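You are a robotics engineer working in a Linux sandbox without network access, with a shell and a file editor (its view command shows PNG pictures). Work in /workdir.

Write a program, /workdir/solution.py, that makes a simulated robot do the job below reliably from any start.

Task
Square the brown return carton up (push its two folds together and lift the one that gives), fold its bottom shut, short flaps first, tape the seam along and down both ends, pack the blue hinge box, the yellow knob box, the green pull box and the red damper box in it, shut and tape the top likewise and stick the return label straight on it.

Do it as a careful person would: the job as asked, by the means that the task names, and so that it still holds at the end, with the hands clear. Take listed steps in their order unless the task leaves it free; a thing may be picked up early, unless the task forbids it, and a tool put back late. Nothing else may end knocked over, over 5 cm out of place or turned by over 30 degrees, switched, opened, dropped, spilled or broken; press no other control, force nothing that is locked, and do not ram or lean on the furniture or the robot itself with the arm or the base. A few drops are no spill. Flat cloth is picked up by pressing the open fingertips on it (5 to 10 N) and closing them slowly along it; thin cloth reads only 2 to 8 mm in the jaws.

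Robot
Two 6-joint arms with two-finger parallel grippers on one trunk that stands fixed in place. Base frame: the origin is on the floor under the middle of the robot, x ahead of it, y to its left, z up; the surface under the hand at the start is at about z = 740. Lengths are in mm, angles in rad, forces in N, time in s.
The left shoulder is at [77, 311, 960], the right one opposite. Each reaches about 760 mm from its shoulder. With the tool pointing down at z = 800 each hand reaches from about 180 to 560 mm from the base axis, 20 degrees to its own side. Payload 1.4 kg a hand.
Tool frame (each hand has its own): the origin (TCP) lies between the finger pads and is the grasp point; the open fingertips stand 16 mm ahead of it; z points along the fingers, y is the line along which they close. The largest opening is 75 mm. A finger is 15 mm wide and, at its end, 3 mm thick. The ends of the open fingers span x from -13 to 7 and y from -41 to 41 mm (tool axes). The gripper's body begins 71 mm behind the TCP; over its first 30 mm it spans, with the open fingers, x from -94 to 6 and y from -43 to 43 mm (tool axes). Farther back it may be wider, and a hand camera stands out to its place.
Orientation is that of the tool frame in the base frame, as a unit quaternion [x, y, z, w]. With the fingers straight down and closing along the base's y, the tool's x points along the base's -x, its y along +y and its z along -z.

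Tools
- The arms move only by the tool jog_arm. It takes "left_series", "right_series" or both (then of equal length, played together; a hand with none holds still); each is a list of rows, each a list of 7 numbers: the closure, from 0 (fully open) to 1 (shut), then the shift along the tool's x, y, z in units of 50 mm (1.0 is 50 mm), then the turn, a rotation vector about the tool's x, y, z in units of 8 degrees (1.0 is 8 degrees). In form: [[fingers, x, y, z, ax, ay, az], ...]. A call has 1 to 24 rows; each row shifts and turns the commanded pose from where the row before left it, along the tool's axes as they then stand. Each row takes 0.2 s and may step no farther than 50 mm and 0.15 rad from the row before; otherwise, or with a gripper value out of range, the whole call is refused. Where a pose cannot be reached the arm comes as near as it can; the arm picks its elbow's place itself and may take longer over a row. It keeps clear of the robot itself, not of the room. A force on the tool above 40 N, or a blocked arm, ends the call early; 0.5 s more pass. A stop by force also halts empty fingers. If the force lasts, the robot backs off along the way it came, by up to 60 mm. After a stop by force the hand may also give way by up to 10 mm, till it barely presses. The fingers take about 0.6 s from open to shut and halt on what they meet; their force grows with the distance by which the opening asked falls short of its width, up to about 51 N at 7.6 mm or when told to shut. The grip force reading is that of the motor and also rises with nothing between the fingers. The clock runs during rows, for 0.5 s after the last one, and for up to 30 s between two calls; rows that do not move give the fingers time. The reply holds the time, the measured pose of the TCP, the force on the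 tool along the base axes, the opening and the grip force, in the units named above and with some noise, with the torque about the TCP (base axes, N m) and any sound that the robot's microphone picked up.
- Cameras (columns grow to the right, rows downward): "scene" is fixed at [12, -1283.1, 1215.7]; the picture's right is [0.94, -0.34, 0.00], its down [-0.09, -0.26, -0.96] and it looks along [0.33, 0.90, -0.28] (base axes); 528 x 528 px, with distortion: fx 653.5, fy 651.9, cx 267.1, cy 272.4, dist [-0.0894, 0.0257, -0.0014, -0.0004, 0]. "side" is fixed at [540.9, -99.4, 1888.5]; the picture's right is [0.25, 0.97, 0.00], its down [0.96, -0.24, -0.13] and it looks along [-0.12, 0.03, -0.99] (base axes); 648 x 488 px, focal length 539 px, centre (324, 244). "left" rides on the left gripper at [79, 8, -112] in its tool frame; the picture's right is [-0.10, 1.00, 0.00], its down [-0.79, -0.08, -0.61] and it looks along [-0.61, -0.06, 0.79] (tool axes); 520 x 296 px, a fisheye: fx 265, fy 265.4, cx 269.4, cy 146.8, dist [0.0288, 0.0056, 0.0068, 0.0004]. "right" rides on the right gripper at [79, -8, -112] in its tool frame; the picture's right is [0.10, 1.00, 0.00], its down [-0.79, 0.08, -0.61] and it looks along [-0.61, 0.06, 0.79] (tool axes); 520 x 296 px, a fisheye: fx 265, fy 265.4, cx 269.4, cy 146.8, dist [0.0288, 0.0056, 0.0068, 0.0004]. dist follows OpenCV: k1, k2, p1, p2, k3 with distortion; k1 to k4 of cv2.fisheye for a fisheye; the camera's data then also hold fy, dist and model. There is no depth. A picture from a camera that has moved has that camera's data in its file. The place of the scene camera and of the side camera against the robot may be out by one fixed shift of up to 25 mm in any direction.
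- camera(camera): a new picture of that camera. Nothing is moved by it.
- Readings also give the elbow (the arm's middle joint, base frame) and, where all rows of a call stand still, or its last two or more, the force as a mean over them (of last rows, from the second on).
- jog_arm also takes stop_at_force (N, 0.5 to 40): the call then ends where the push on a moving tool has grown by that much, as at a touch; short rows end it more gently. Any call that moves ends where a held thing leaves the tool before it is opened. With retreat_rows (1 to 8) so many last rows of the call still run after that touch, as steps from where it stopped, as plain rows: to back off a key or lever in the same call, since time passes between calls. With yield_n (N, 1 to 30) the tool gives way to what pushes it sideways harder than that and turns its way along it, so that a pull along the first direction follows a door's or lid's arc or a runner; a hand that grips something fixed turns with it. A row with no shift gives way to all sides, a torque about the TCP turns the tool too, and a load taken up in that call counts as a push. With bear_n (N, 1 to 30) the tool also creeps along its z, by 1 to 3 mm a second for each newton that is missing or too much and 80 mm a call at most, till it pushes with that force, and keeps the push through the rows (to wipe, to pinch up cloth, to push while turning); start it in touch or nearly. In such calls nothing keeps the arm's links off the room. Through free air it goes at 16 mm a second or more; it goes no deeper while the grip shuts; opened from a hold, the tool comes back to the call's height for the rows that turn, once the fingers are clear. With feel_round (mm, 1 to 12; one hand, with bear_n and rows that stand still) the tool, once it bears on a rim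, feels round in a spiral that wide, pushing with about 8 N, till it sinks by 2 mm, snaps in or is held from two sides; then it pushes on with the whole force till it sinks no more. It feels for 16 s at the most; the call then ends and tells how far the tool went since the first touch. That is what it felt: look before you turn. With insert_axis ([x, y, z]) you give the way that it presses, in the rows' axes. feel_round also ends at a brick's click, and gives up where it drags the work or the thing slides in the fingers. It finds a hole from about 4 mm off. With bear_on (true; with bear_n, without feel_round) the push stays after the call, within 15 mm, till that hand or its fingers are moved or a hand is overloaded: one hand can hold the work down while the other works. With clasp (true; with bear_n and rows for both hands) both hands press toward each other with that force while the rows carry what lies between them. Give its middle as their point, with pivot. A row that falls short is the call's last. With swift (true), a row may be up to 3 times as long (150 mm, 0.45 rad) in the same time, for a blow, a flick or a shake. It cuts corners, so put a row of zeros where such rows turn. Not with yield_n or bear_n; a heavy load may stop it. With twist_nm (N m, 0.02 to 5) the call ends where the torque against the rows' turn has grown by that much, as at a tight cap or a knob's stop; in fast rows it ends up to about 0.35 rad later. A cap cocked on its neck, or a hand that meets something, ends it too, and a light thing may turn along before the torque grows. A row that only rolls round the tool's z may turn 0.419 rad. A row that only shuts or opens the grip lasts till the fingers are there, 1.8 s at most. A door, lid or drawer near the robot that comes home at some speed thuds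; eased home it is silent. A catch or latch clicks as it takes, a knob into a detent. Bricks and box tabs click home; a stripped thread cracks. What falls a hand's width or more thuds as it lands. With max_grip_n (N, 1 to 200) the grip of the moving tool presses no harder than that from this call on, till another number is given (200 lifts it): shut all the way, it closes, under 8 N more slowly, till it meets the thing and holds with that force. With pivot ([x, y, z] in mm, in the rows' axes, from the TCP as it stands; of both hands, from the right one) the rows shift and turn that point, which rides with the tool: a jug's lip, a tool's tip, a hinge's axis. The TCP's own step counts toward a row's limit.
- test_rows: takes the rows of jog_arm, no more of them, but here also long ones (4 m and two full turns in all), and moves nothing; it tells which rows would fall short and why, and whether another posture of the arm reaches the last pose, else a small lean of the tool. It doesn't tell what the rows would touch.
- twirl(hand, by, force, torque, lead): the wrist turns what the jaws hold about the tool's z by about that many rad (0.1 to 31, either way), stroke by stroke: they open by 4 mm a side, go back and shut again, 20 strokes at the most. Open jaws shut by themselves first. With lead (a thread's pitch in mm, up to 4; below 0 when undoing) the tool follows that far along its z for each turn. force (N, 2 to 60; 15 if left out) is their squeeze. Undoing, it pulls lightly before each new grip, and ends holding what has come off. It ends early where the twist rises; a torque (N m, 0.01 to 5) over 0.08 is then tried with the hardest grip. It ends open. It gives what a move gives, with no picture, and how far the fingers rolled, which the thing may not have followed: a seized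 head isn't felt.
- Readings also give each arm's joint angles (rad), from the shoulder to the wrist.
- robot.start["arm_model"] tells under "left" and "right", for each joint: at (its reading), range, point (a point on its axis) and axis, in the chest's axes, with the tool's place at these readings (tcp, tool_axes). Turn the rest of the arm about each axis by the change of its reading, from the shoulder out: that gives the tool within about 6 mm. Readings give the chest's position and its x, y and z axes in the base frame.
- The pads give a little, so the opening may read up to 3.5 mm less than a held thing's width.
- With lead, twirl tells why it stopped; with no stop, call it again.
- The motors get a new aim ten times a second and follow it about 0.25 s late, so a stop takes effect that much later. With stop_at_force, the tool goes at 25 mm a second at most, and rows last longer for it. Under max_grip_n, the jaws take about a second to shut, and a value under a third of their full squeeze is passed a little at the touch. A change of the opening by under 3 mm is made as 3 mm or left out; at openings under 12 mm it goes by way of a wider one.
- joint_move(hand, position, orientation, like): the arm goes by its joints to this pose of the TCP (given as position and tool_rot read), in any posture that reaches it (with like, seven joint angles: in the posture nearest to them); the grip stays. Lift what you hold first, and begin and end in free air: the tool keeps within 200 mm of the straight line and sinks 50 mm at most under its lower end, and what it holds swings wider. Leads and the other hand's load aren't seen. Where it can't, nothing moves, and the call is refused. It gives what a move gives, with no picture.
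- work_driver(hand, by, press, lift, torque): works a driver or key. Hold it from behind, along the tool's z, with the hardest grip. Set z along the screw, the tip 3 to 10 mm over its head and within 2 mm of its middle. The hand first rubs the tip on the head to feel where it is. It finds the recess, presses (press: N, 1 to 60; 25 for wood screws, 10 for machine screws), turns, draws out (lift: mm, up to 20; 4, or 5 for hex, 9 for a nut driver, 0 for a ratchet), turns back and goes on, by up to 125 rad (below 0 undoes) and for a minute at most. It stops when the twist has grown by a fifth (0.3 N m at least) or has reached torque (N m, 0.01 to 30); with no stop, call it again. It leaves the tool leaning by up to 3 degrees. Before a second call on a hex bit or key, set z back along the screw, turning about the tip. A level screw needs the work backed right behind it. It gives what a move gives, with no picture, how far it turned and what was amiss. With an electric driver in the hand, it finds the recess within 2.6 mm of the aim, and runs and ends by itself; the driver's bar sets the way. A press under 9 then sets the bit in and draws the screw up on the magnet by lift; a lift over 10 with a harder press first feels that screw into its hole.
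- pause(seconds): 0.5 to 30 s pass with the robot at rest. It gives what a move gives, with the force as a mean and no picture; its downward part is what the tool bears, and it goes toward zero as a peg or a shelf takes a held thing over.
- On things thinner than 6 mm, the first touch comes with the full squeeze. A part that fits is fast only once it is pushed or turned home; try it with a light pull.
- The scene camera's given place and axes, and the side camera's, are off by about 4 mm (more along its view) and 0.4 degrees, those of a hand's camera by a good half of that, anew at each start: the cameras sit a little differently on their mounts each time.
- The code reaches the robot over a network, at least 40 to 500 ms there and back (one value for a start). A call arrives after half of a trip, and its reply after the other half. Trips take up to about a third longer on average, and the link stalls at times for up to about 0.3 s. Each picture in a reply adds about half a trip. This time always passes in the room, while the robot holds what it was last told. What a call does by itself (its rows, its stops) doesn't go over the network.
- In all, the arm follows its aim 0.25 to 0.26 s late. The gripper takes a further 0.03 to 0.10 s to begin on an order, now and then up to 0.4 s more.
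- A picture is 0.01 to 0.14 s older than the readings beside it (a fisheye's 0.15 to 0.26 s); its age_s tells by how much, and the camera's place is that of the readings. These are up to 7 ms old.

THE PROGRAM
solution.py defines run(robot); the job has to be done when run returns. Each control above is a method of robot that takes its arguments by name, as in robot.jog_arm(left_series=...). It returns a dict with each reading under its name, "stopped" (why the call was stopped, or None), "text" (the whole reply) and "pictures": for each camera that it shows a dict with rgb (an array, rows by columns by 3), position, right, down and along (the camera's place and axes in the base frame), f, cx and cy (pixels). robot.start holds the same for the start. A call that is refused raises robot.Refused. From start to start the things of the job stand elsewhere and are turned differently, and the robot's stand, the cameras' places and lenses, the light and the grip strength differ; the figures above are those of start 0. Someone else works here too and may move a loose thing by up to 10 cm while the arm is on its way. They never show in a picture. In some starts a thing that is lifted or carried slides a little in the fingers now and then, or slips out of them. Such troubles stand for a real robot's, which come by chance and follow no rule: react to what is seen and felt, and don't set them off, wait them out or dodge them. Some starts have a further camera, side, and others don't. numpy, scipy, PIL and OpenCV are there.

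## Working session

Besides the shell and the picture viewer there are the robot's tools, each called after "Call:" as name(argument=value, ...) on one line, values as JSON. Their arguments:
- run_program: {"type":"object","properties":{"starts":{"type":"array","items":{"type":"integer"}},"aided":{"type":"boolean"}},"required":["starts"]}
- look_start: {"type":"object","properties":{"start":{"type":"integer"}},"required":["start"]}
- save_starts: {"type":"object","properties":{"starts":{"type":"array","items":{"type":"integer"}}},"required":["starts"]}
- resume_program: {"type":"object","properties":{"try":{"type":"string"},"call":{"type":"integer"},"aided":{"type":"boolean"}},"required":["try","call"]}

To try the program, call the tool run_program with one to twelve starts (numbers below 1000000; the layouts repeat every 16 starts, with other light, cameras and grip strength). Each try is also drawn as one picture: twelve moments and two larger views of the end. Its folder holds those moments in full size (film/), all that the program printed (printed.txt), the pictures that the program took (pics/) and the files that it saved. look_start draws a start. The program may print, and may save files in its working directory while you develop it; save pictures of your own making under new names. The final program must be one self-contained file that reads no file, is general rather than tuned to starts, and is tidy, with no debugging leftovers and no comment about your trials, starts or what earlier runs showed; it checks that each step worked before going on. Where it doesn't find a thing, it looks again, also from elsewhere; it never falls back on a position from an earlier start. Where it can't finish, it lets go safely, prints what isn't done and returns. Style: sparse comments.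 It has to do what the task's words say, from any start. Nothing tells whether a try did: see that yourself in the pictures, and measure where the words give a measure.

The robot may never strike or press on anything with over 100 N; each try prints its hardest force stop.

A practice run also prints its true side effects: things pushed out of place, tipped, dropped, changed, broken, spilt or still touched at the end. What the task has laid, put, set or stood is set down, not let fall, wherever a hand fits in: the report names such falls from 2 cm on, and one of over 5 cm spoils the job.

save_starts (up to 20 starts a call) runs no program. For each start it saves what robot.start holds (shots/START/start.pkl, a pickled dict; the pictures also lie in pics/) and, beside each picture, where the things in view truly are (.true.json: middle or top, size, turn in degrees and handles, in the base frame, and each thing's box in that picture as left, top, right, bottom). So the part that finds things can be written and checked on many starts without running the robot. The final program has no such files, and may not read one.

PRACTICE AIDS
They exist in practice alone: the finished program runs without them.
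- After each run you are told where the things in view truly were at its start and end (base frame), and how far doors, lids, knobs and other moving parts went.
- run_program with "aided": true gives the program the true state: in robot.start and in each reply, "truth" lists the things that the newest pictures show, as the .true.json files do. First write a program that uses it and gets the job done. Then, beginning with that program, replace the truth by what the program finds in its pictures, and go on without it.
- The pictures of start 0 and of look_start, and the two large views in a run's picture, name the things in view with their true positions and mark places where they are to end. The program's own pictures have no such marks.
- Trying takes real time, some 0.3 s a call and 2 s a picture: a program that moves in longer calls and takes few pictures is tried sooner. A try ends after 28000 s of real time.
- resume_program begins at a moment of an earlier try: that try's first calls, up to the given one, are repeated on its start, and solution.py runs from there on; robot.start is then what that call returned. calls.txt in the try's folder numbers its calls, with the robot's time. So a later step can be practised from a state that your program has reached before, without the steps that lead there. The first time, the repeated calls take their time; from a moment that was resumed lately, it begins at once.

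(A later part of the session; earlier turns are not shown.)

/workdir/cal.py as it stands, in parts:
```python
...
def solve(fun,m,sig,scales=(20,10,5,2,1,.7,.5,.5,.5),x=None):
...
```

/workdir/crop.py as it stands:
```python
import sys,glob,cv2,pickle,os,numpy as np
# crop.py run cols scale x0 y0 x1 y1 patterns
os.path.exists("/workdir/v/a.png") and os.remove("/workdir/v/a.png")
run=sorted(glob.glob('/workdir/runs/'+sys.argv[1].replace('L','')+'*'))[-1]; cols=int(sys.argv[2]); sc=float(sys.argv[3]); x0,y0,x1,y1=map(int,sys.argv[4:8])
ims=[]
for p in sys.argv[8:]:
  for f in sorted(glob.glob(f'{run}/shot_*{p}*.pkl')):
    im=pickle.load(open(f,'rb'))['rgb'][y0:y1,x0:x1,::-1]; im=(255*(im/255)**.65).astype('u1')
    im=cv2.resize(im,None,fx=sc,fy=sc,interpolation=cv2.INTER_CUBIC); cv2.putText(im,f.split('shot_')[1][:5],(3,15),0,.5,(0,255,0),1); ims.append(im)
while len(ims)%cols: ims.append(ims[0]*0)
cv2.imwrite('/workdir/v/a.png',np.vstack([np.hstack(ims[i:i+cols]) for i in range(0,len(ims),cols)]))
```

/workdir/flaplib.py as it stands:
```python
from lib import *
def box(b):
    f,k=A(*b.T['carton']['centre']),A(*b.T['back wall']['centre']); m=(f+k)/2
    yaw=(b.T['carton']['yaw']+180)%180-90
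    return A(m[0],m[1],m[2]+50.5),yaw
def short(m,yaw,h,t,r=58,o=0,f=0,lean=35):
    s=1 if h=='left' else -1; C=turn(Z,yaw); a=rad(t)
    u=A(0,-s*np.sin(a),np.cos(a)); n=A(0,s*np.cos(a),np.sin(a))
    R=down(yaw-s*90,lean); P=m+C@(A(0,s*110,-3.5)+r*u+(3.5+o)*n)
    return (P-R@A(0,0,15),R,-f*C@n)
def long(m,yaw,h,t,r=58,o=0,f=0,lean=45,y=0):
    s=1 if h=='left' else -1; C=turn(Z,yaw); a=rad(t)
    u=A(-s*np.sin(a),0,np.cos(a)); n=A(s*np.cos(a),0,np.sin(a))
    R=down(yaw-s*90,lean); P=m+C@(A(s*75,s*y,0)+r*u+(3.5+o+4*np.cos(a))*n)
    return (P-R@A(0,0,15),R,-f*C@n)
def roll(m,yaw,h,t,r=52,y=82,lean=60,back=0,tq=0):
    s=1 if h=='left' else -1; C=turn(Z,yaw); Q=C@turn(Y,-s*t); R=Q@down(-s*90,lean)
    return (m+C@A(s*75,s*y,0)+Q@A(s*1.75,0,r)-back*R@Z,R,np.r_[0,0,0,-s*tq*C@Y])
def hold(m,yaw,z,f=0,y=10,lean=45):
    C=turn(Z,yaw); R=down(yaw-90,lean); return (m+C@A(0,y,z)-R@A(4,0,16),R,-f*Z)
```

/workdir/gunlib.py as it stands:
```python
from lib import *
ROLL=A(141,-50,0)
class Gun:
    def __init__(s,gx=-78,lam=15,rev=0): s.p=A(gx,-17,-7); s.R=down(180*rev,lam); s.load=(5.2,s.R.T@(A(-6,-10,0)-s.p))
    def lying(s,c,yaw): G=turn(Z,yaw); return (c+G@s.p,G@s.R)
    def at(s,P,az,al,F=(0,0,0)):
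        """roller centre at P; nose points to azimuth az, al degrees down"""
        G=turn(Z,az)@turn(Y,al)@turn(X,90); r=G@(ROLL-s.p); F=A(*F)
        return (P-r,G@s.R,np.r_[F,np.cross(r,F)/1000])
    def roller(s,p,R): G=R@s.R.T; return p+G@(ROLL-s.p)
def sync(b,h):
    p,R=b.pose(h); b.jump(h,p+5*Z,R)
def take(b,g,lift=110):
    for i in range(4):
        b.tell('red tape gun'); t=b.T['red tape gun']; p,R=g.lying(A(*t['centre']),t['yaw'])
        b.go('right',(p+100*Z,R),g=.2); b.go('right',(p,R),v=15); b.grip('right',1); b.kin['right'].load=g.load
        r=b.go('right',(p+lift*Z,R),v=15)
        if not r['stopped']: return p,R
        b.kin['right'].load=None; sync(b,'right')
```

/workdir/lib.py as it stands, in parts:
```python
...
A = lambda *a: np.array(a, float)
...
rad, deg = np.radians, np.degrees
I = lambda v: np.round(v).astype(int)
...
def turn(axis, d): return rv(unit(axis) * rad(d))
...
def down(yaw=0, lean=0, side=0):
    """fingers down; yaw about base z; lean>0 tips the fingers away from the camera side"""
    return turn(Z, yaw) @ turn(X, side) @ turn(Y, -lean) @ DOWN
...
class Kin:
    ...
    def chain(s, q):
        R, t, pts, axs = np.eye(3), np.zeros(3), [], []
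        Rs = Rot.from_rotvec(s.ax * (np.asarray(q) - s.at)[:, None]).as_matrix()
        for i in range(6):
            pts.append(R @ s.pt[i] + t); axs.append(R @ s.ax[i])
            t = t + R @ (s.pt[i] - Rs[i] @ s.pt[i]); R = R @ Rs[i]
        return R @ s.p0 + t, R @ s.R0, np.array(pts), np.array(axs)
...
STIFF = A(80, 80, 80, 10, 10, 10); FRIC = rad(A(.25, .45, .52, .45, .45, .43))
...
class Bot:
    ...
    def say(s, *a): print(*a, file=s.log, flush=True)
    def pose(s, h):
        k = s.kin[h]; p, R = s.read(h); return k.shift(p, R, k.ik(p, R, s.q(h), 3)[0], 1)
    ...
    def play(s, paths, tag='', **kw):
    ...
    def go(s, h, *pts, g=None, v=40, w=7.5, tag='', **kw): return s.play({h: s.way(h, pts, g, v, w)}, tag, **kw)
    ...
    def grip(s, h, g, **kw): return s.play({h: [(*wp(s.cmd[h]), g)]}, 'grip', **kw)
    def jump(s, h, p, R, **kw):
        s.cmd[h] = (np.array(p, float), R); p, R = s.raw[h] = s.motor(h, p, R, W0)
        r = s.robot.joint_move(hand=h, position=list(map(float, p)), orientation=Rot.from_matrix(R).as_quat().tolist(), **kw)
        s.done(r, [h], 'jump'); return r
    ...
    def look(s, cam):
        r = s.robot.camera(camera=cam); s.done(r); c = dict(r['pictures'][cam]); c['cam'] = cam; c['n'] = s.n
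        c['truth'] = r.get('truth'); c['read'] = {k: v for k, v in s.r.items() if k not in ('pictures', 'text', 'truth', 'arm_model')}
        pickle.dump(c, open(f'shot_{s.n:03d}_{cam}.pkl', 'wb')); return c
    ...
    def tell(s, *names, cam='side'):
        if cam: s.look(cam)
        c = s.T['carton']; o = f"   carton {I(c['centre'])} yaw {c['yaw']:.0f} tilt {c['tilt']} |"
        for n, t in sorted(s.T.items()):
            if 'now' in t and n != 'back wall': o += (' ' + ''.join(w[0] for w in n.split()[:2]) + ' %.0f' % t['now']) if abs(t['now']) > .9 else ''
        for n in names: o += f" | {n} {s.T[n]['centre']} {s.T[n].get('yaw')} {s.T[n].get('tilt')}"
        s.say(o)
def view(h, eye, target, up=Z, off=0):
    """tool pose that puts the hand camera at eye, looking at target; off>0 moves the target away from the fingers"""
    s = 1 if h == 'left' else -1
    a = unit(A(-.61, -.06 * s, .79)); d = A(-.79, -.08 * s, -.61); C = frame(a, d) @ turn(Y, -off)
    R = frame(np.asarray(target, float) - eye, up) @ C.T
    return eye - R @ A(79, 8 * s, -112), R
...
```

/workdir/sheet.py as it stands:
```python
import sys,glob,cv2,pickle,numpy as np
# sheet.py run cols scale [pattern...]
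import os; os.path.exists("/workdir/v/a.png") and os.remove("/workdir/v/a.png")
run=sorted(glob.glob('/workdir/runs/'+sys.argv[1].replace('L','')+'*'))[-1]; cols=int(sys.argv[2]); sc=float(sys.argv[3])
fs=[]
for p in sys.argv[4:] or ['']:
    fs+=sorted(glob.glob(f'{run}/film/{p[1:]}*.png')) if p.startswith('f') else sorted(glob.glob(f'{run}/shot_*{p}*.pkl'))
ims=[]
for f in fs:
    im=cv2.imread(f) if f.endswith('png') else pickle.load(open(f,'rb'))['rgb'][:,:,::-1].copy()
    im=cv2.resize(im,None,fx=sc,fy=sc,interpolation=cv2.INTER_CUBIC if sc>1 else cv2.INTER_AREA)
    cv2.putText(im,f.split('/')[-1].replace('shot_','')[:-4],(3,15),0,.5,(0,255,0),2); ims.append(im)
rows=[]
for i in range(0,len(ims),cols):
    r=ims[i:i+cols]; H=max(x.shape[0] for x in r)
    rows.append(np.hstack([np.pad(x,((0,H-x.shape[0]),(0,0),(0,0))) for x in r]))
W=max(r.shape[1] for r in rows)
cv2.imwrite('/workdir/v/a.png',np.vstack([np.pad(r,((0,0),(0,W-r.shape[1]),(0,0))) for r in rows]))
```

View /workdir/v/a.png

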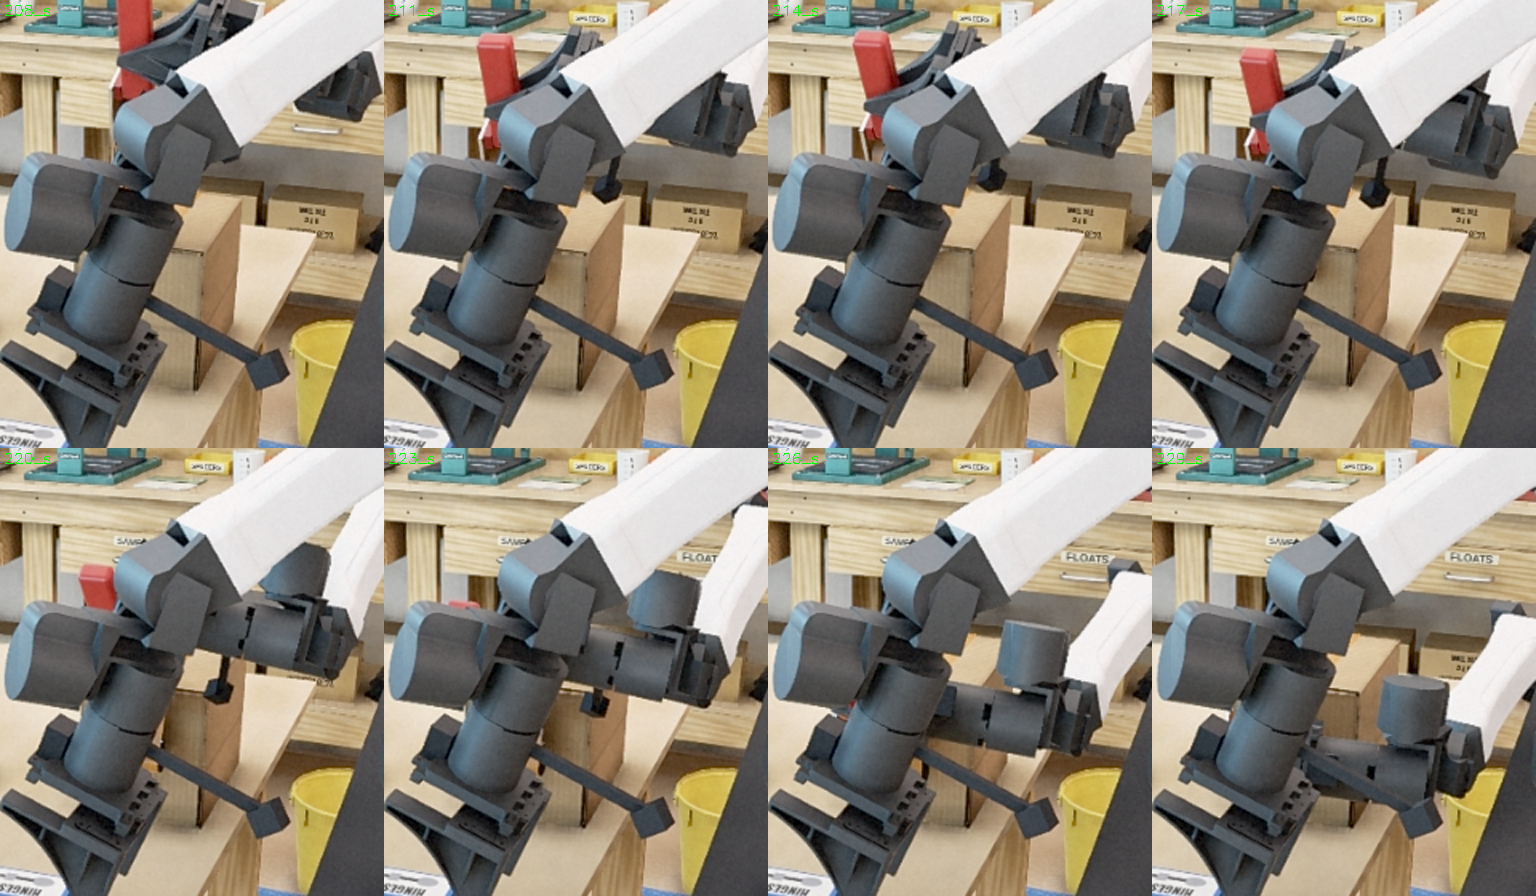

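```bash
cd /workdir && cat > solution.py <<'E'
import sys; sys.path.insert(0,'/workdir')
from flaplib import *
from gunlib import *
def run(robot):
    b=Bot(robot,('049_start12',227),cal=12); b.tell('red tape gun')
    m,yaw=box(b); C=turn(Z,yaw); g=Gun(-56,12,1)
    G=lambda y,z,al,fy=0,fz=0:g.at(m+C@A(0,y,z+3.5),yaw-90,al,C@A(0,fy,fz))
    b.go('right',G(160,-70,40),G(160,50,60),G(-100,80,60),G(-300,60,40)); b.jump('left',A(250,450,1100),down(0,60)); b.look('side'); b.look('scene')
    b.jump('left',*view('left',m+A(-60,260,60),m+A(0,90,-20),off=14)); b.look('left')
    b.jump('left',*view('left',m+A(-140,20,200),m+A(0,-20,0),off=14)); b.look('left')
E
```

```text
(no output)
```

Call:
resume_program(try="049_start12", call=227, aided=true)

```text
start 12: the program ran to its end; ended at 502 s after 9 calls; force stops 0; side effects: rc gun is still touched; picture: runs/050_start12/film.png
truly, at the start (base frame, mm): brown return carton middle [430.0, 133.0, 742.0], turned -94.0 degrees; blue hinge box middle [457.0, 318.0, 759.0], turned 5.0 degrees; brown return carton inside top [386.0, 137.0, 818.0], turned -94.0 degrees; yellow knob box middle [555.0, 435.0, 759.0], turned 135.0 degrees; green pull box middle [685.0, 58.0, 755.0], turned -119.0 degrees; red damper box middle [673.0, 280.0, 754.0], turned -76.0 degrees; return label middle [547.0, -405.0, 815.0], turned -90.0 degrees; brown return carton back bottom flap middle [330.0, -9.0, 751.0], turned to 0.0 degrees (shut 90.0, open 0.0); brown return carton back wall middle [418.0, -16.0, 751.0], turned to 178.0 degrees (shut 90.0, open 0.0); brown return carton left bottom flap middle [348.0, 175.0, 748.0], turned to 0.0 degrees (shut 90.0, open 0.0); brown return carton left wall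 middle [433.0, 168.0, 748.0], turned to 2.0 degrees (shut 90.0, open 0.0); brown return carton front bottom flap middle [341.0, 140.0, 742.0], turned to 0.0 degrees (shut 90.0, open 0.0); brown return carton back top flap middle [507.0, -23.0, 751.0], turned to 0.0 degrees (shut 90.0, open 0.0); brown return carton left top flap middle [517.0, 162.0, 748.0], turned to 0.0 degrees (shut 90.0, open 0.0); brown return carton front top flap middle [519.0, 126.0, 742.0], turned to 0.0 degrees (shut 90.0, open 0.0); red tape gun middle [545.0, -205.0, 769.0], turned 24.0 degrees
truly, at the end (base frame, mm): brown return carton middle [341.0, -47.0, 866.0], turned -89.0 degrees; blue hinge box middle [458.0, 318.0, 759.0], turned 4.0 degrees; brown return carton inside top [417.0, -45.0, 911.0], turned -89.0 degrees; yellow knob box middle [555.0, 435.0, 759.0], turned 135.0 degrees; green pull box middle [685.0, 58.0, 755.0], turned -119.0 degrees; red damper box middle [673.0, 280.0, 754.0], turned -76.0 degrees; return label middle [547.0, -405.0, 815.0], turned -90.0 degrees; red tape gun middle [423.0, -278.0, 1113.0], turned -87.0 degrees; brown return carton front bottom flap middle [379.0, -46.0, 917.0], turned to 90.3 degrees (shut 90.0, open 0.0); brown return carton right bottom flap middle [419.0, -119.0, 913.0], turned to 90.4 degrees (shut 90.0, open 0.0); brown return carton back bottom flap middle [456.0, -44.0, 917.0], turned to 90.3 degrees (shut 90.0, open 0.0); brown return carton left bottom flap middle [416.0, 29.0, 913.0], turned to 90.3 degrees (shut 90.0, open 0.0); brown return carton right wall middle [420.0, -157.0, 866.0], turned to 90.3 degrees (shut 90.0, open 0.0); brown return carton back wall middle [494.0, -43.0, 866.0], turned to 89.7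 degrees (shut 90.0, open 0.0); brown return carton left wall middle [415.0, 67.0, 866.0], turned to 90.3 degrees (shut 90.0, open 0.0); brown return carton front top flap middle [341.0, -47.0, 778.0], turned to 1.0 degrees (shut 90.0, open 0.0)
truly, parts that move: brown return carton back bottom flap turns from 90 (shut) to 0 (open) degrees: 0 at the start, 0 to 90.3 on the way, 90.3 at the end; brown return carton back wall turns from 90 (shut) to 0 (open) degrees: 178 at the start, 89.7 to 178 on the way, 89.7 at the end; brown return carton left bottom flap turns from 90 (shut) to 0 (open) degrees: 0 at the start, 0 to 90.6 on the way, 90.3 at the end; brown return carton left wall turns from 90 (shut) to 0 (open) degrees: 2 at the start, 2 to 90.3 on the way, 90.3 at the end; brown return carton front bottom flap turns from 90 (shut) to 0 (open) degrees: 0 at the start, 0 to 90.4 on the way, 90.3 at the end; brown return carton back top flap turns from 90 (shut) to 0 (open) degrees: 0 at the start, 0 to 1.8 on the way, 1.4 at the end; brown return carton left top flap turns from 90 (shut) to 0 (open) degrees: 0 at the start, 0 to 0 on the way, -0 at the end; brown return carton front top flap turns from 90 (shut) to 0 (open) degrees: 0 at the start, 0 to 1 on the way, 1 at the end
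```

```bash
cd /workdir && ./ll | cut -c1-170; python3 sheet.py L 2 1.3 '*'
```

```text
 carton [330 -47 866] yaw -89 tilt 90 | bb 90 bt 1 fb 90 ft 1 lb 90 lw 90 rb 90 rw 90 | red tape gun [397.0, 200.0, 906.0] -91.0 89
229 r [418 -221 1144] lag [2 -6 12] [2 -2 -1] F [0 1 -4] o 22 
230 jump l [250 451 1104] lag [0 1 4] [1 0 0] F [1 -1 -1] o 75 
233 jump l [391 88 948] lag [0 0 1] [0 0 0] F [-2 0 0] o 75 
235 jump l [375 -68 1025] lag [12 -15 1] [-7 -6 0] F [-1 2 -1] o 75 
```

View /workdir/v/a.png

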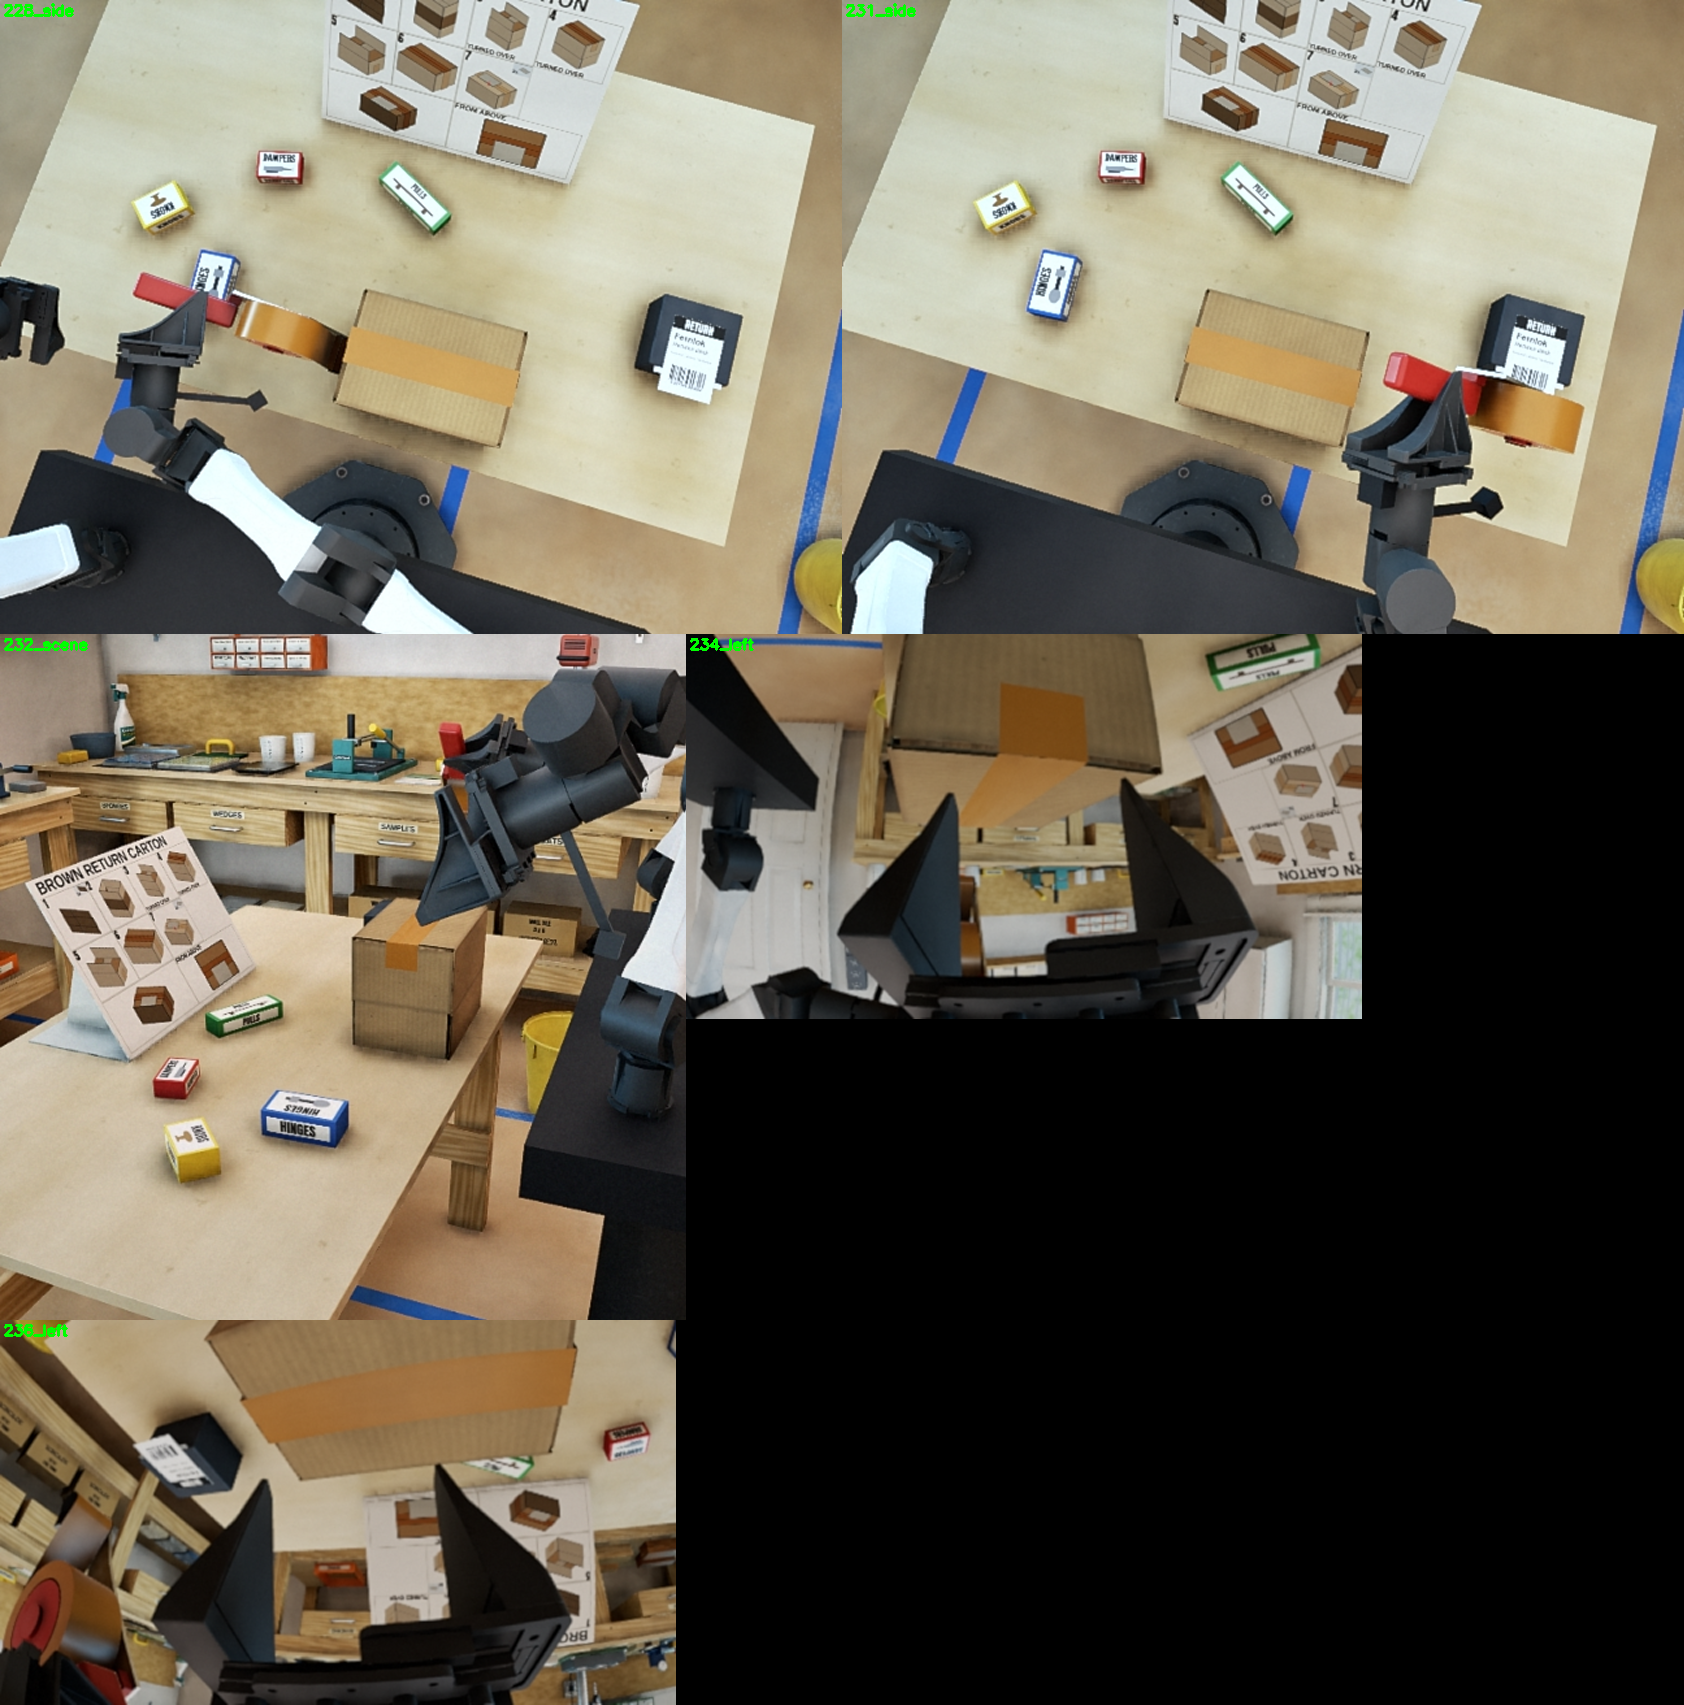

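```bash
cd /workdir && cat >> gunlib.py <<'E'
def glide(b,g,m,yaw,path,bias,gain=.6,every=1):
    """path rows: y,z,alpha,press angle (0 = down, 90 = -y, -90 = +y),force"""
    C=turn(Z,yaw); k=b.kin['right']
    for i,(y,z,al,an,f) in enumerate(path):
        n=C@A(0,-np.sin(rad(an)),-np.cos(rad(an))); P=m+C@A(0,y,z+3.5)
        T=np.eye(3) if f==0 else np.array([C@X,np.cross(n,C@X)]); bias[:]=T.T@T@bias if i and f and 0 else bias
        b.quiet=True; r=b.play(dict(right=[(*g.at(P,yaw-90,al,f*n+bias),1)])); b.quiet=False
        p,R=b.pose('right'); at=g.roller(p,R); _,_,pts,ax=k.chain(b.qd['right']); Jv=np.cross(ax,at-pts); G=Jv.T@(Jv/STIFF[:,None])/1000
        bias+=gain*T.T@np.linalg.solve(T@G@T.T+.3*np.eye(len(T)),T@(P-at)); N=(R@g.R.T)[:,0]
        if i%every==0 or len(r)>27: b.say(b.n,'want',I([y,z]),'at',I(C.T@(at-m)-3.5*Z),'al',round(al),round(deg(np.arcsin(-N[2]))),'bias',C.T@bias,'F',I(r['right_wrist_force']))
def lerp(*rows,step=8):
    out=[]
    for a,c in zip(rows,rows[1:]):
        a,c=A(*a),A(*c); n=int(max(1,np.ceil(np.linalg.norm((c-a)[:2])/step),np.ceil(abs(c-a)[2]/3)))
        out+=[a+(c-a)*t for t in np.arange(1,n+1)/n]
    return out
E
cat > solution.py <<'E'
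import sys; sys.path.insert(0,'/workdir')
from flaplib import *
from gunlib import *
def run(robot):
    b=Bot(robot,('048_start12',202),cal=12); b.tell('red tape gun')
    m,yaw=box(b); C=turn(Z,yaw); g=Gun(-56,12,1)
    b.jump('left',A(450,330,1000),down(-30,20)); b.jump('left',A(150,620,1150),down(60,60))
    def st(*c):
        b.tell('red tape gun')
        for k in c: b.look(k)
    bias=np.zeros(3); E=113.5
    def go(*rows,**k): glide(b,g,m,yaw,lerp(*rows,**k),bias,every=2); st('scene')
    go((-10,12,65,0,12),(60,12,45,0,9),(100,12,33,0,4))
    go((100,12,33,0,4),(E,12,33,0,1),(E+8,8,33,0,0),(E+11,0,33,0,0),(E+11,-20,33,90,1),step=5)
    go((E+11,-20,33,90,1),(E+11,-70,33,90,1.5))
    go((E+11,-70,33,90,1.5),(E+11,-75,45,90,1.5))
    go((E+11,-75,45,90,1.5),(E+18,-80,60,90,1.5))
    go((E+18,-80,60,90,0),(E+40,-90,60,90,0))
    b.go('right',g.at(m+A(0,170,60),-90,50),g.at(m+A(0,-300,80),-90,50)); st('scene')
E
```

```text
(no output)
```

Call:
resume_program(try="048_start12", call=202, aided=true)

```text
start 12: the program crashed; ended at 518 s after 62 calls; force stops 0; side effects: rc gun is still touched; picture: runs/051_start12/film.png
truly, at the start (base frame, mm): brown return carton middle [430.0, 133.0, 742.0], turned -94.0 degrees; blue hinge box middle [457.0, 318.0, 759.0], turned 5.0 degrees; brown return carton inside top [386.0, 137.0, 818.0], turned -94.0 degrees; yellow knob box middle [555.0, 435.0, 759.0], turned 135.0 degrees; green pull box middle [685.0, 58.0, 755.0], turned -119.0 degrees; red damper box middle [673.0, 280.0, 754.0], turned -76.0 degrees; return label middle [547.0, -405.0, 815.0], turned -90.0 degrees; brown return carton back bottom flap middle [330.0, -9.0, 751.0], turned to 0.0 degrees (shut 90.0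, open 0.0); brown return carton back wall middle [418.0, -16.0, 751.0], turned to 178.0 degrees (shut 90.0, open 0.0); brown return carton left bottom flap middle [348.0, 175.0, 748.0], turned to 0.0 degrees (shut 90.0, open 0.0); brown return carton left wall middle [433.0, 168.0, 748.0], turned to 2.0 degrees (shut 90.0, open 0.0); brown return carton front bottom flap middle [341.0, 140.0, 742.0], turned to 0.0 degrees (shut 90.0, open 0.0); brown return carton back top flap middle [507.0, -23.0, 751.0], turned to 0.0 degrees (shut 90.0, open 0.0); brown return carton left top flap middle [517.0, 162.0, 748.0], turned to 0.0 degrees (shut 90.0, open 0.0); brown return carton front top flap middle [519.0, 126.0, 742.0], turned to 0.0 degrees (shut 90.0, open 0.0); red tape gun middle [545.0, -205.0, 769.0], turned 24.0 degrees
truly, at the end (base frame, mm): brown return carton middle [325.0, -83.0, 866.0], turned -87.0 degrees; blue hinge box middle [458.0, 318.0, 759.0], turned 4.0 degrees; brown return carton inside top [401.0, -80.0, 911.0], turned -87.0 degrees; yellow knob box middle [555.0, 435.0, 759.0], turned 135.0 degrees; green pull box middle [685.0, 58.0, 755.0], turned -119.0 degrees; red damper box middle [673.0, 280.0, 754.0], turned -76.0 degrees; return label middle [547.0, -405.0, 815.0], turned -90.0 degrees; brown return carton left wall middle [397.0, 32.0, 866.0], turned to 90.3 degrees (shut 90.0, open 0.0); red tape gun middle [351.0, 77.0, 931.0], turned -112.0 degrees; brown return carton left top flap middle [397.0, 32.0, 781.0], turned to -0.0 degrees (shut 90.0, open 0.0); brown return carton left bottom flap middle [398.0, -6.0, 913.0], turned to 90.0 degrees (shut 90.0, open 0.0); brown return carton front bottom flap middle [363.0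, -82.0, 917.0], turned to 90.3 degrees (shut 90.0, open 0.0); brown return carton back bottom flap middle [440.0, -77.0, 917.0], turned to 90.2 degrees (shut 90.0, open 0.0); brown return carton back wall middle [478.0, -76.0, 866.0], turned to 89.7 degrees (shut 90.0, open 0.0); brown return carton front top flap middle [329.0, -83.0, 778.0], turned to 5.4 degrees (shut 90.0, open 0.0); brown return carton back top flap middle [478.0, -76.0, 778.0], turned to 0.2 degrees (shut 90.0, open 0.0)
truly, parts that move: brown return carton back bottom flap turns from 90 (shut) to 0 (open) degrees: 0 at the start, 0 to 90.3 on the way, 90.2 at the end; brown return carton back wall turns from 90 (shut) to 0 (open) degrees: 178 at the start, 89.7 to 178 on the way, 89.7 at the end; brown return carton left bottom flap turns from 90 (shut) to 0 (open) degrees: 0 at the start, 0 to 90.4 on the way, 90 at the end; brown return carton left wall turns from 90 (shut) to 0 (open) degrees: 2 at the start, 2 to 90.3 on the way, 90.3 at the end; brown return carton front bottom flap turns from 90 (shut) to 0 (open) degrees: 0 at the start, 0 to 90.4 on the way, 90.3 at the end; brown return carton back top flap turns from 90 (shut) to 0 (open) degrees: 0 at the start, 0 to 1.8 on the way, 0.2 at the end; brown return carton left top flap turns from 90 (shut) to 0 (open) degrees: 0 at the start, 0 to 0 on the way, -0 at the end; brown return carton front top flap turns from 90 (shut) to 0 (open) degrees: 0 at the start, 0 to 5.4 on the way, 5.4 at the end
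Traceback (most recent call last):
  File "solution.py", line 19, in run
    b.go('right',g.at(m+A(0,170,60),-90,50),g.at(m+A(0,-300,80),-90,50)); st('scene')
    ~~~~^^^^^^^^^^^^^^^^^^^^^^^^^^^^^^^^^^^^^^^^^^^^^^^^^^^^^^^^^^^^^^^^
  File "/workdir/lib.py", line 183, in go
    def go(s, h, *pts, g=None, v=40, w=7.5, tag='', **kw): return s.play({h: s.way(h, pts, g, v, w)}, tag, **kw)
                                                                  ~~~~~~^^^^^^^^^^^^^^^^^^^^^^^^^^^^^^^^^^^^^^^^
  File "/workdir/lib.py", line 129, in play
    r = s.robot.jog_arm(**args, **kw)
Refused: row 1 steps farther than a row can; nothing moved
```

```bash
cd /workdir && ./ll | cut -c1-170 | sed 's/bb 90.*| red/| red/'; python3 crop.py L 4 2 240 130 420 350 '*scene*'
```

```text
 carton [328 -19 866] yaw -88 tilt 90 | | red tape gun [407.0, -9.0, 1080.0] -87.0 91
204 jump l [451 331 1000] lag [1 1 0] [0 0 0] F [3 1 1] o 75 
205 jump l [149 621 1150] lag [-1 1 0] [0 0 0] F [0 1 1] o 75 
206 want [-2 12] at [1 -9 13] al 63 63 bias [-0.5 0.5 0. ] F [0 -1 6]
 ['heard: rip']
208 want [13 12] at [0 13 13] al 58 59 bias [-0.7 0.7 0. ] F [0 -3 6]
 ['heard: rip']
210 want [29 12] at [0 29 13] al 54 55 bias [-0.7 0.6 0. ] F [1 -3 4]
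 ['heard: rip']
212 want [44 12] at [0 44 12] al 49 51 bias [-0.5 0.5 0. ] F [0 -3 3]
 ['heard: rip']
214 want [60 12] at [0 59 12] al 45 47 bias [-0.5 0.5 0. ] F [-1 -4 5]
 ['heard: rip']
216 want [76 12] at [0 78 12] al 40 42 bias [-0.4 0.3 0. ] F [-2 -4 1]
218 want [92 12] at [0 93 13] al 35 38 bias [-0.4 0.1 0. ] F [-1 -5 0]
 carton [328 -19 866] yaw -88 tilt 90 | | red tape gun [398.0, 166.0, 1054.0] -88.0 91
222 want [104 12] at [1 105 13] al 33 36 bias [-0.4 0. 0. ] F [1 -1 -3]
224 want [114 12] at [0 114 14] al 33 36 bias [-0.6 -0. 0. ] F [-1 -4 -4]
226 want [122 8] at [-1 122 14] al 33 36 bias [-0.3 -0.3 -0.6] F [-2 -6 -4]
228 want [124 0] at [1 127 3] al 33 36 bias [-0.1 -0.6 -1.5] F [-1 -4 -4]
230 want [124 -10] at [0 124 -15] al 33 35 bias [0.1 -1. -1.3] F [1 3 -3]
232 want [124 -20] at [-2 118 -22] al 33 34 bias [0.6 -1. -1.1] F [1 4 -4]
 carton [329 -30 866] yaw -88 tilt 90 | | red tape gun [396.0, 188.0, 1015.0] -90.0 90
235 want [124 -27] at [-2 119 -25] al 33 34 bias [0.9 -1. -1.3] F [-1 -2 -4]
237 want [124 -41] at [-1 119 -41] al 33 34 bias [1.2 -1. -1.6] F [-1 -2 -3]
239 want [124 -56] at [-1 117 -55] al 33 34 bias [1.4 -1. -1.7] F [-1 -2 -3]
241 want [124 -70] at [-1 116 -69] al 33 34 bias [1.5 -1. -1.8] F [0 1 -4]
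 carton [329 -32 866] yaw -88 tilt 90 | | red tape gun [398.0, 186.0, 968.0] -90.0 90
 ['heard: snap']
244 want [124 -71] at [1 110 -87] al 36 35 bias [1.1 -1. -0.4] F [0 6 -6]
246 want [124 -74] at [2 107 -76] al 42 40 bias [0.5 -1. 0.2] F [1 6 -4]
 carton [329 -39 866] yaw -89 tilt 90 | | red tape gun [402.0, 159.0, 971.0] -90.0 90
250 want [126 -76] at [1 107 -76] al 48 45 bias [0.1 -1. 0.3] F [0 4 -4]
252 want [129 -78] at [1 110 -79] al 54 51 bias [-0.1 -1. 0.4] F [1 2 -5]
254 want [132 -80] at [1 111 -80] al 60 57 bias [-0.3 -1. 0.4] F [-1 1 -4]
 carton [329 -51 866] yaw -90 tilt 90 | | red tape gun [401.0, 133.0, 978.0] -90.0 90
257 want [137 -82] at [4 128 -73] al 60 60 bias [-0.5 -0.4 -0.6] F [0 -1 -4]
259 want [148 -88] at [1 147 -86] al 60 61 bias [-0.3 -0.1 -1.4] F [0 -4 -4]
 carton [329 -51 866] yaw -90 tilt 90 | | red tape gun [400.0, 161.0, 973.0] -88.0 90
 UNREACHABLE right [412. 255.8 1148.6] 14.9 [126. 130. 13. -22. 266. -103.]
 ["right hand out of reach, app: row 16 (row 16: the arm would meet the robot's body; short by 18.0 mm and 0.087 rad)"]
```

View /workdir/v/a.png

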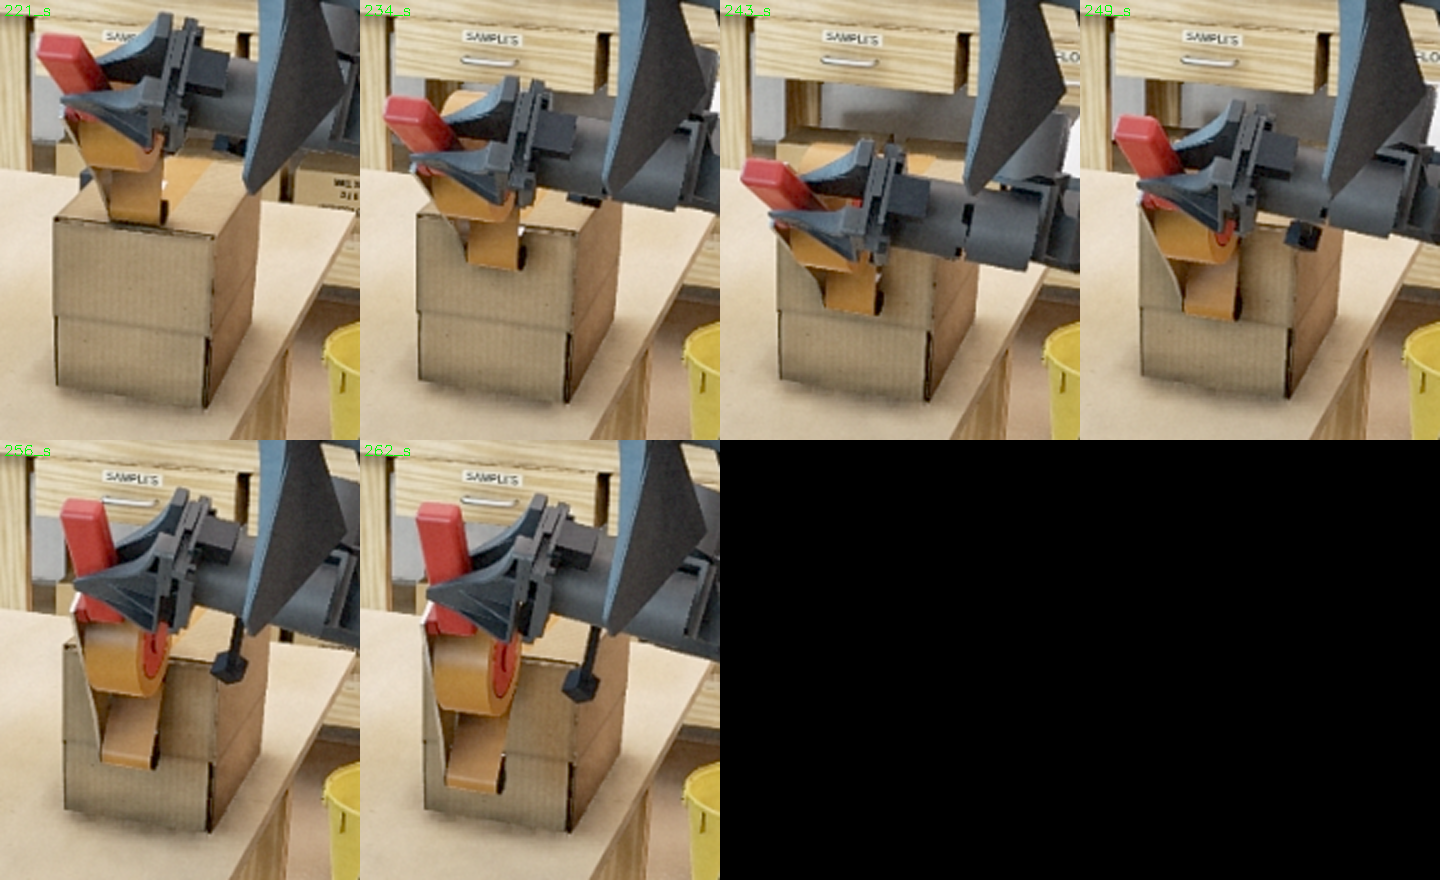

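```bash
cd /workdir && cp solution.py exp_tape2.py && cat > solution.py <<'E'
import sys; sys.path.insert(0,'/workdir')
from flaplib import *
from gunlib import *
def run(robot):
    b=Bot(robot,('051_start12',260),cal=12); b.tell('red tape gun')
    m,yaw=box(b); C=turn(Z,yaw); g=Gun(-56,12,1)
    b.go('right',g.at(m+A(0,150,40),-90,60),g.at(m+A(0,0,50),-90,60),g.at(m+A(0,-250,50),-90,50)); b.tell(); b.look('scene')
    b.jump('left',*view('left',m+A(-60,260,30),m+A(0,90,-40),off=14)); b.look('left')
    b.jump('left',*view('left',m+A(-120,180,200),m+A(0,50,0),off=14)); b.look('left')
E
```

```text
(no output)
```

Call:
resume_program(try="051_start12", call=260, aided=true)

```text
start 12: the program ran to its end; ended at 523 s after 8 calls; force stops 0; side effects: rc gun is still touched; picture: runs/052_start12/film.png
truly, at the start (base frame, mm): brown return carton middle [430.0, 133.0, 742.0], turned -94.0 degrees; blue hinge box middle [457.0, 318.0, 759.0], turned 5.0 degrees; brown return carton inside top [386.0, 137.0, 818.0], turned -94.0 degrees; yellow knob box middle [555.0, 435.0, 759.0], turned 135.0 degrees; green pull box middle [685.0, 58.0, 755.0], turned -119.0 degrees; red damper box middle [673.0, 280.0, 754.0], turned -76.0 degrees; return label middle [547.0, -405.0, 815.0], turned -90.0 degrees; brown return carton back bottom flap middle [330.0, -9.0, 751.0], turned to 0.0 degrees (shut 90.0, open 0.0); brown return carton back wall middle [418.0, -16.0, 751.0], turned to 178.0 degrees (shut 90.0, open 0.0); brown return carton left bottom flap middle [348.0, 175.0, 748.0], turned to 0.0 degrees (shut 90.0, open 0.0); brown return carton left wall middle [433.0, 168.0, 748.0], turned to 2.0 degrees (shut 90.0, open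 0.0); brown return carton front bottom flap middle [341.0, 140.0, 742.0], turned to 0.0 degrees (shut 90.0, open 0.0); brown return carton back top flap middle [507.0, -23.0, 751.0], turned to 0.0 degrees (shut 90.0, open 0.0); brown return carton left top flap middle [517.0, 162.0, 748.0], turned to 0.0 degrees (shut 90.0, open 0.0); brown return carton front top flap middle [519.0, 126.0, 742.0], turned to 0.0 degrees (shut 90.0, open 0.0); red tape gun middle [545.0, -205.0, 769.0], turned 24.0 degrees
truly, at the end (base frame, mm): brown return carton middle [340.0, -51.0, 866.0], turned -90.0 degrees; blue hinge box middle [458.0, 318.0, 759.0], turned 4.0 degrees; brown return carton inside top [417.0, -51.0, 911.0], turned -90.0 degrees; yellow knob box middle [555.0, 435.0, 759.0], turned 135.0 degrees; green pull box middle [685.0, 58.0, 755.0], turned -119.0 degrees; red damper box middle [673.0, 280.0, 754.0], turned -76.0 degrees; return label middle [547.0, -405.0, 815.0], turned -90.0 degrees; red tape gun middle [419.0, -252.0, 1110.0], turned -88.0 degrees; brown return carton left bottom flap middle [417.0, 24.0, 913.0], turned to 90.0 degrees (shut 90.0, open 0.0); brown return carton front bottom flap middle [379.0, -51.0, 917.0], turned to 90.3 degrees (shut 90.0, open 0.0); brown return carton left wall middle [416.0, 62.0, 866.0], turned to 90.3 degrees (shut 90.0, open 0.0); brown return carton back bottom flap middle [456.0, -49.0, 917.0], turned to 90.2 degrees (shut 90.0, open 0.0); brown return carton right bottom flap middle [418.0, -124.0, 913.0], turned to 90.0 degrees (shut 90.0, open 0.0); brown return carton back wall middle [494.0, -49.0, 866.0], turned to 89.7 degrees (shut 90.0, open 0.0); brown return carton left top flap middle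 [416.0, 62.0, 782.0], turned to 0.0 degrees (shut 90.0, open 0.0); brown return carton front top flap middle [341.0, -51.0, 778.0], turned to 1.3 degrees (shut 90.0, open 0.0)
truly, parts that move: brown return carton back bottom flap turns from 90 (shut) to 0 (open) degrees: 0 at the start, 0 to 90.3 on the way, 90.2 at the end; brown return carton back wall turns from 90 (shut) to 0 (open) degrees: 178 at the start, 89.7 to 178 on the way, 89.7 at the end; brown return carton left bottom flap turns from 90 (shut) to 0 (open) degrees: 0 at the start, 0 to 90.4 on the way, 90 at the end; brown return carton left wall turns from 90 (shut) to 0 (open) degrees: 2 at the start, 2 to 90.3 on the way, 90.3 at the end; brown return carton front bottom flap turns from 90 (shut) to 0 (open) degrees: 0 at the start, 0 to 90.4 on the way, 90.3 at the end; brown return carton back top flap turns from 90 (shut) to 0 (open) degrees: 0 at the start, 0 to 1.8 on the way, 1.4 at the end; brown return carton left top flap turns from 90 (shut) to 0 (open) degrees: 0 at the start, 0 to 0 on the way, 0 at the end; brown return carton front top flap turns from 90 (shut) to 0 (open) degrees: 0 at the start, 0 to 1.4 on the way, 1.3 at the end
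```

```bash
cd /workdir && ./ll | cut -c1-170; python3 crop.py L 2 1.5 100 0 420 296 '*left*'; cp v/a.png v/b.png;  python3 crop.py L 1 2.2 240 170 420 372 '*scene*'; python3 -c "
import cv2,numpy as np
a=cv2.imread('v/a.png');b=cv2.imread('v/b.png');cv2.imwrite('v/a.png',np.hstack([a[:444],b[:444]]))"
```

```text
 carton [329 -51 866] yaw -90 tilt 90 | bb 90 bt 1 fb 90 ft 1 lb 90 lw 90 rb 90 rw 90 | red tape gun [400.0, 161.0, 973.0] -88.0 90
262 r [415 -203 1149] lag [2 -5 10] [2 -2 -1] F [1 1 -4] o 22 
 carton [329 -51 866] yaw -90 tilt 90 | bb 90 bt 1 fb 90 ft 1 lb 90 lw 90 rb 90 rw 90
265 jump l [392 81 926] lag [2 -1 3] [0 -1 0] F [-1 1 0] o 75 
267 jump l [359 50 1034] lag [-1 1 1] [0 0 0] F [-2 2 -1] o 75 
```

View /workdir/v/a.png

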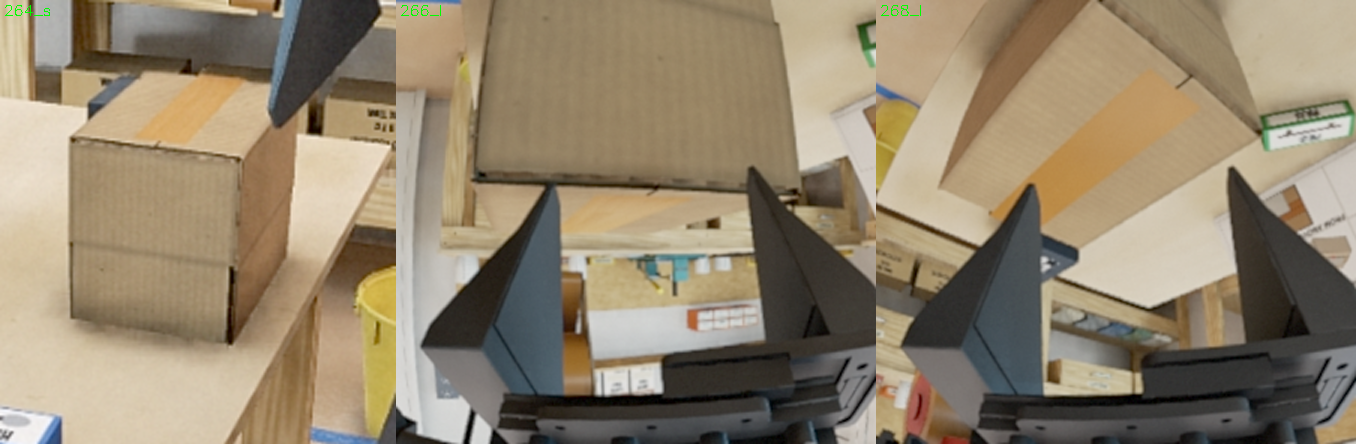

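```bash
cd /workdir; cat > solution.py <<'E'
import sys; sys.path.insert(0,'/workdir')
from flaplib import *
from gunlib import *
def run(robot):
    b=Bot(robot,('052_start12',267),cal=12); b.tell('red tape gun')
    m,yaw=box(b); C=turn(Z,yaw); g=Gun(-56,12,1)
    b.go('left',(A(330,250,1030),down(-30,30)))
    p,R=g.lying(A(405,-375,769),-80)
    b.go('right',(p+130*Z,R)); 
    b.go('right',(p+15*Z,R),v=20); b.go('right',(p-2*Z,R),v=4); b.kin['right'].load=None; b.go('right',(p,R)); b.grip('right',.2); b.go('right',(p+130*Z,R)); b.tell('red tape gun')
    b.go('right',view('right',m+A(-60,-290,40),m+A(0,-110,-40),off=14),g=0); b.look('right')
    for e,t in((A(330,-470,900),A(430,-505,769)),(A(350,-380,960),A(420,-490,769))):
        b.jump('right',*view('right',e,t,off=14)); b.look('right')
    b.jump('right',*view('right',A(500,-150,1050),A(760,-60,870),off=14)); b.look('right')
E
```

```text
(no output)
```

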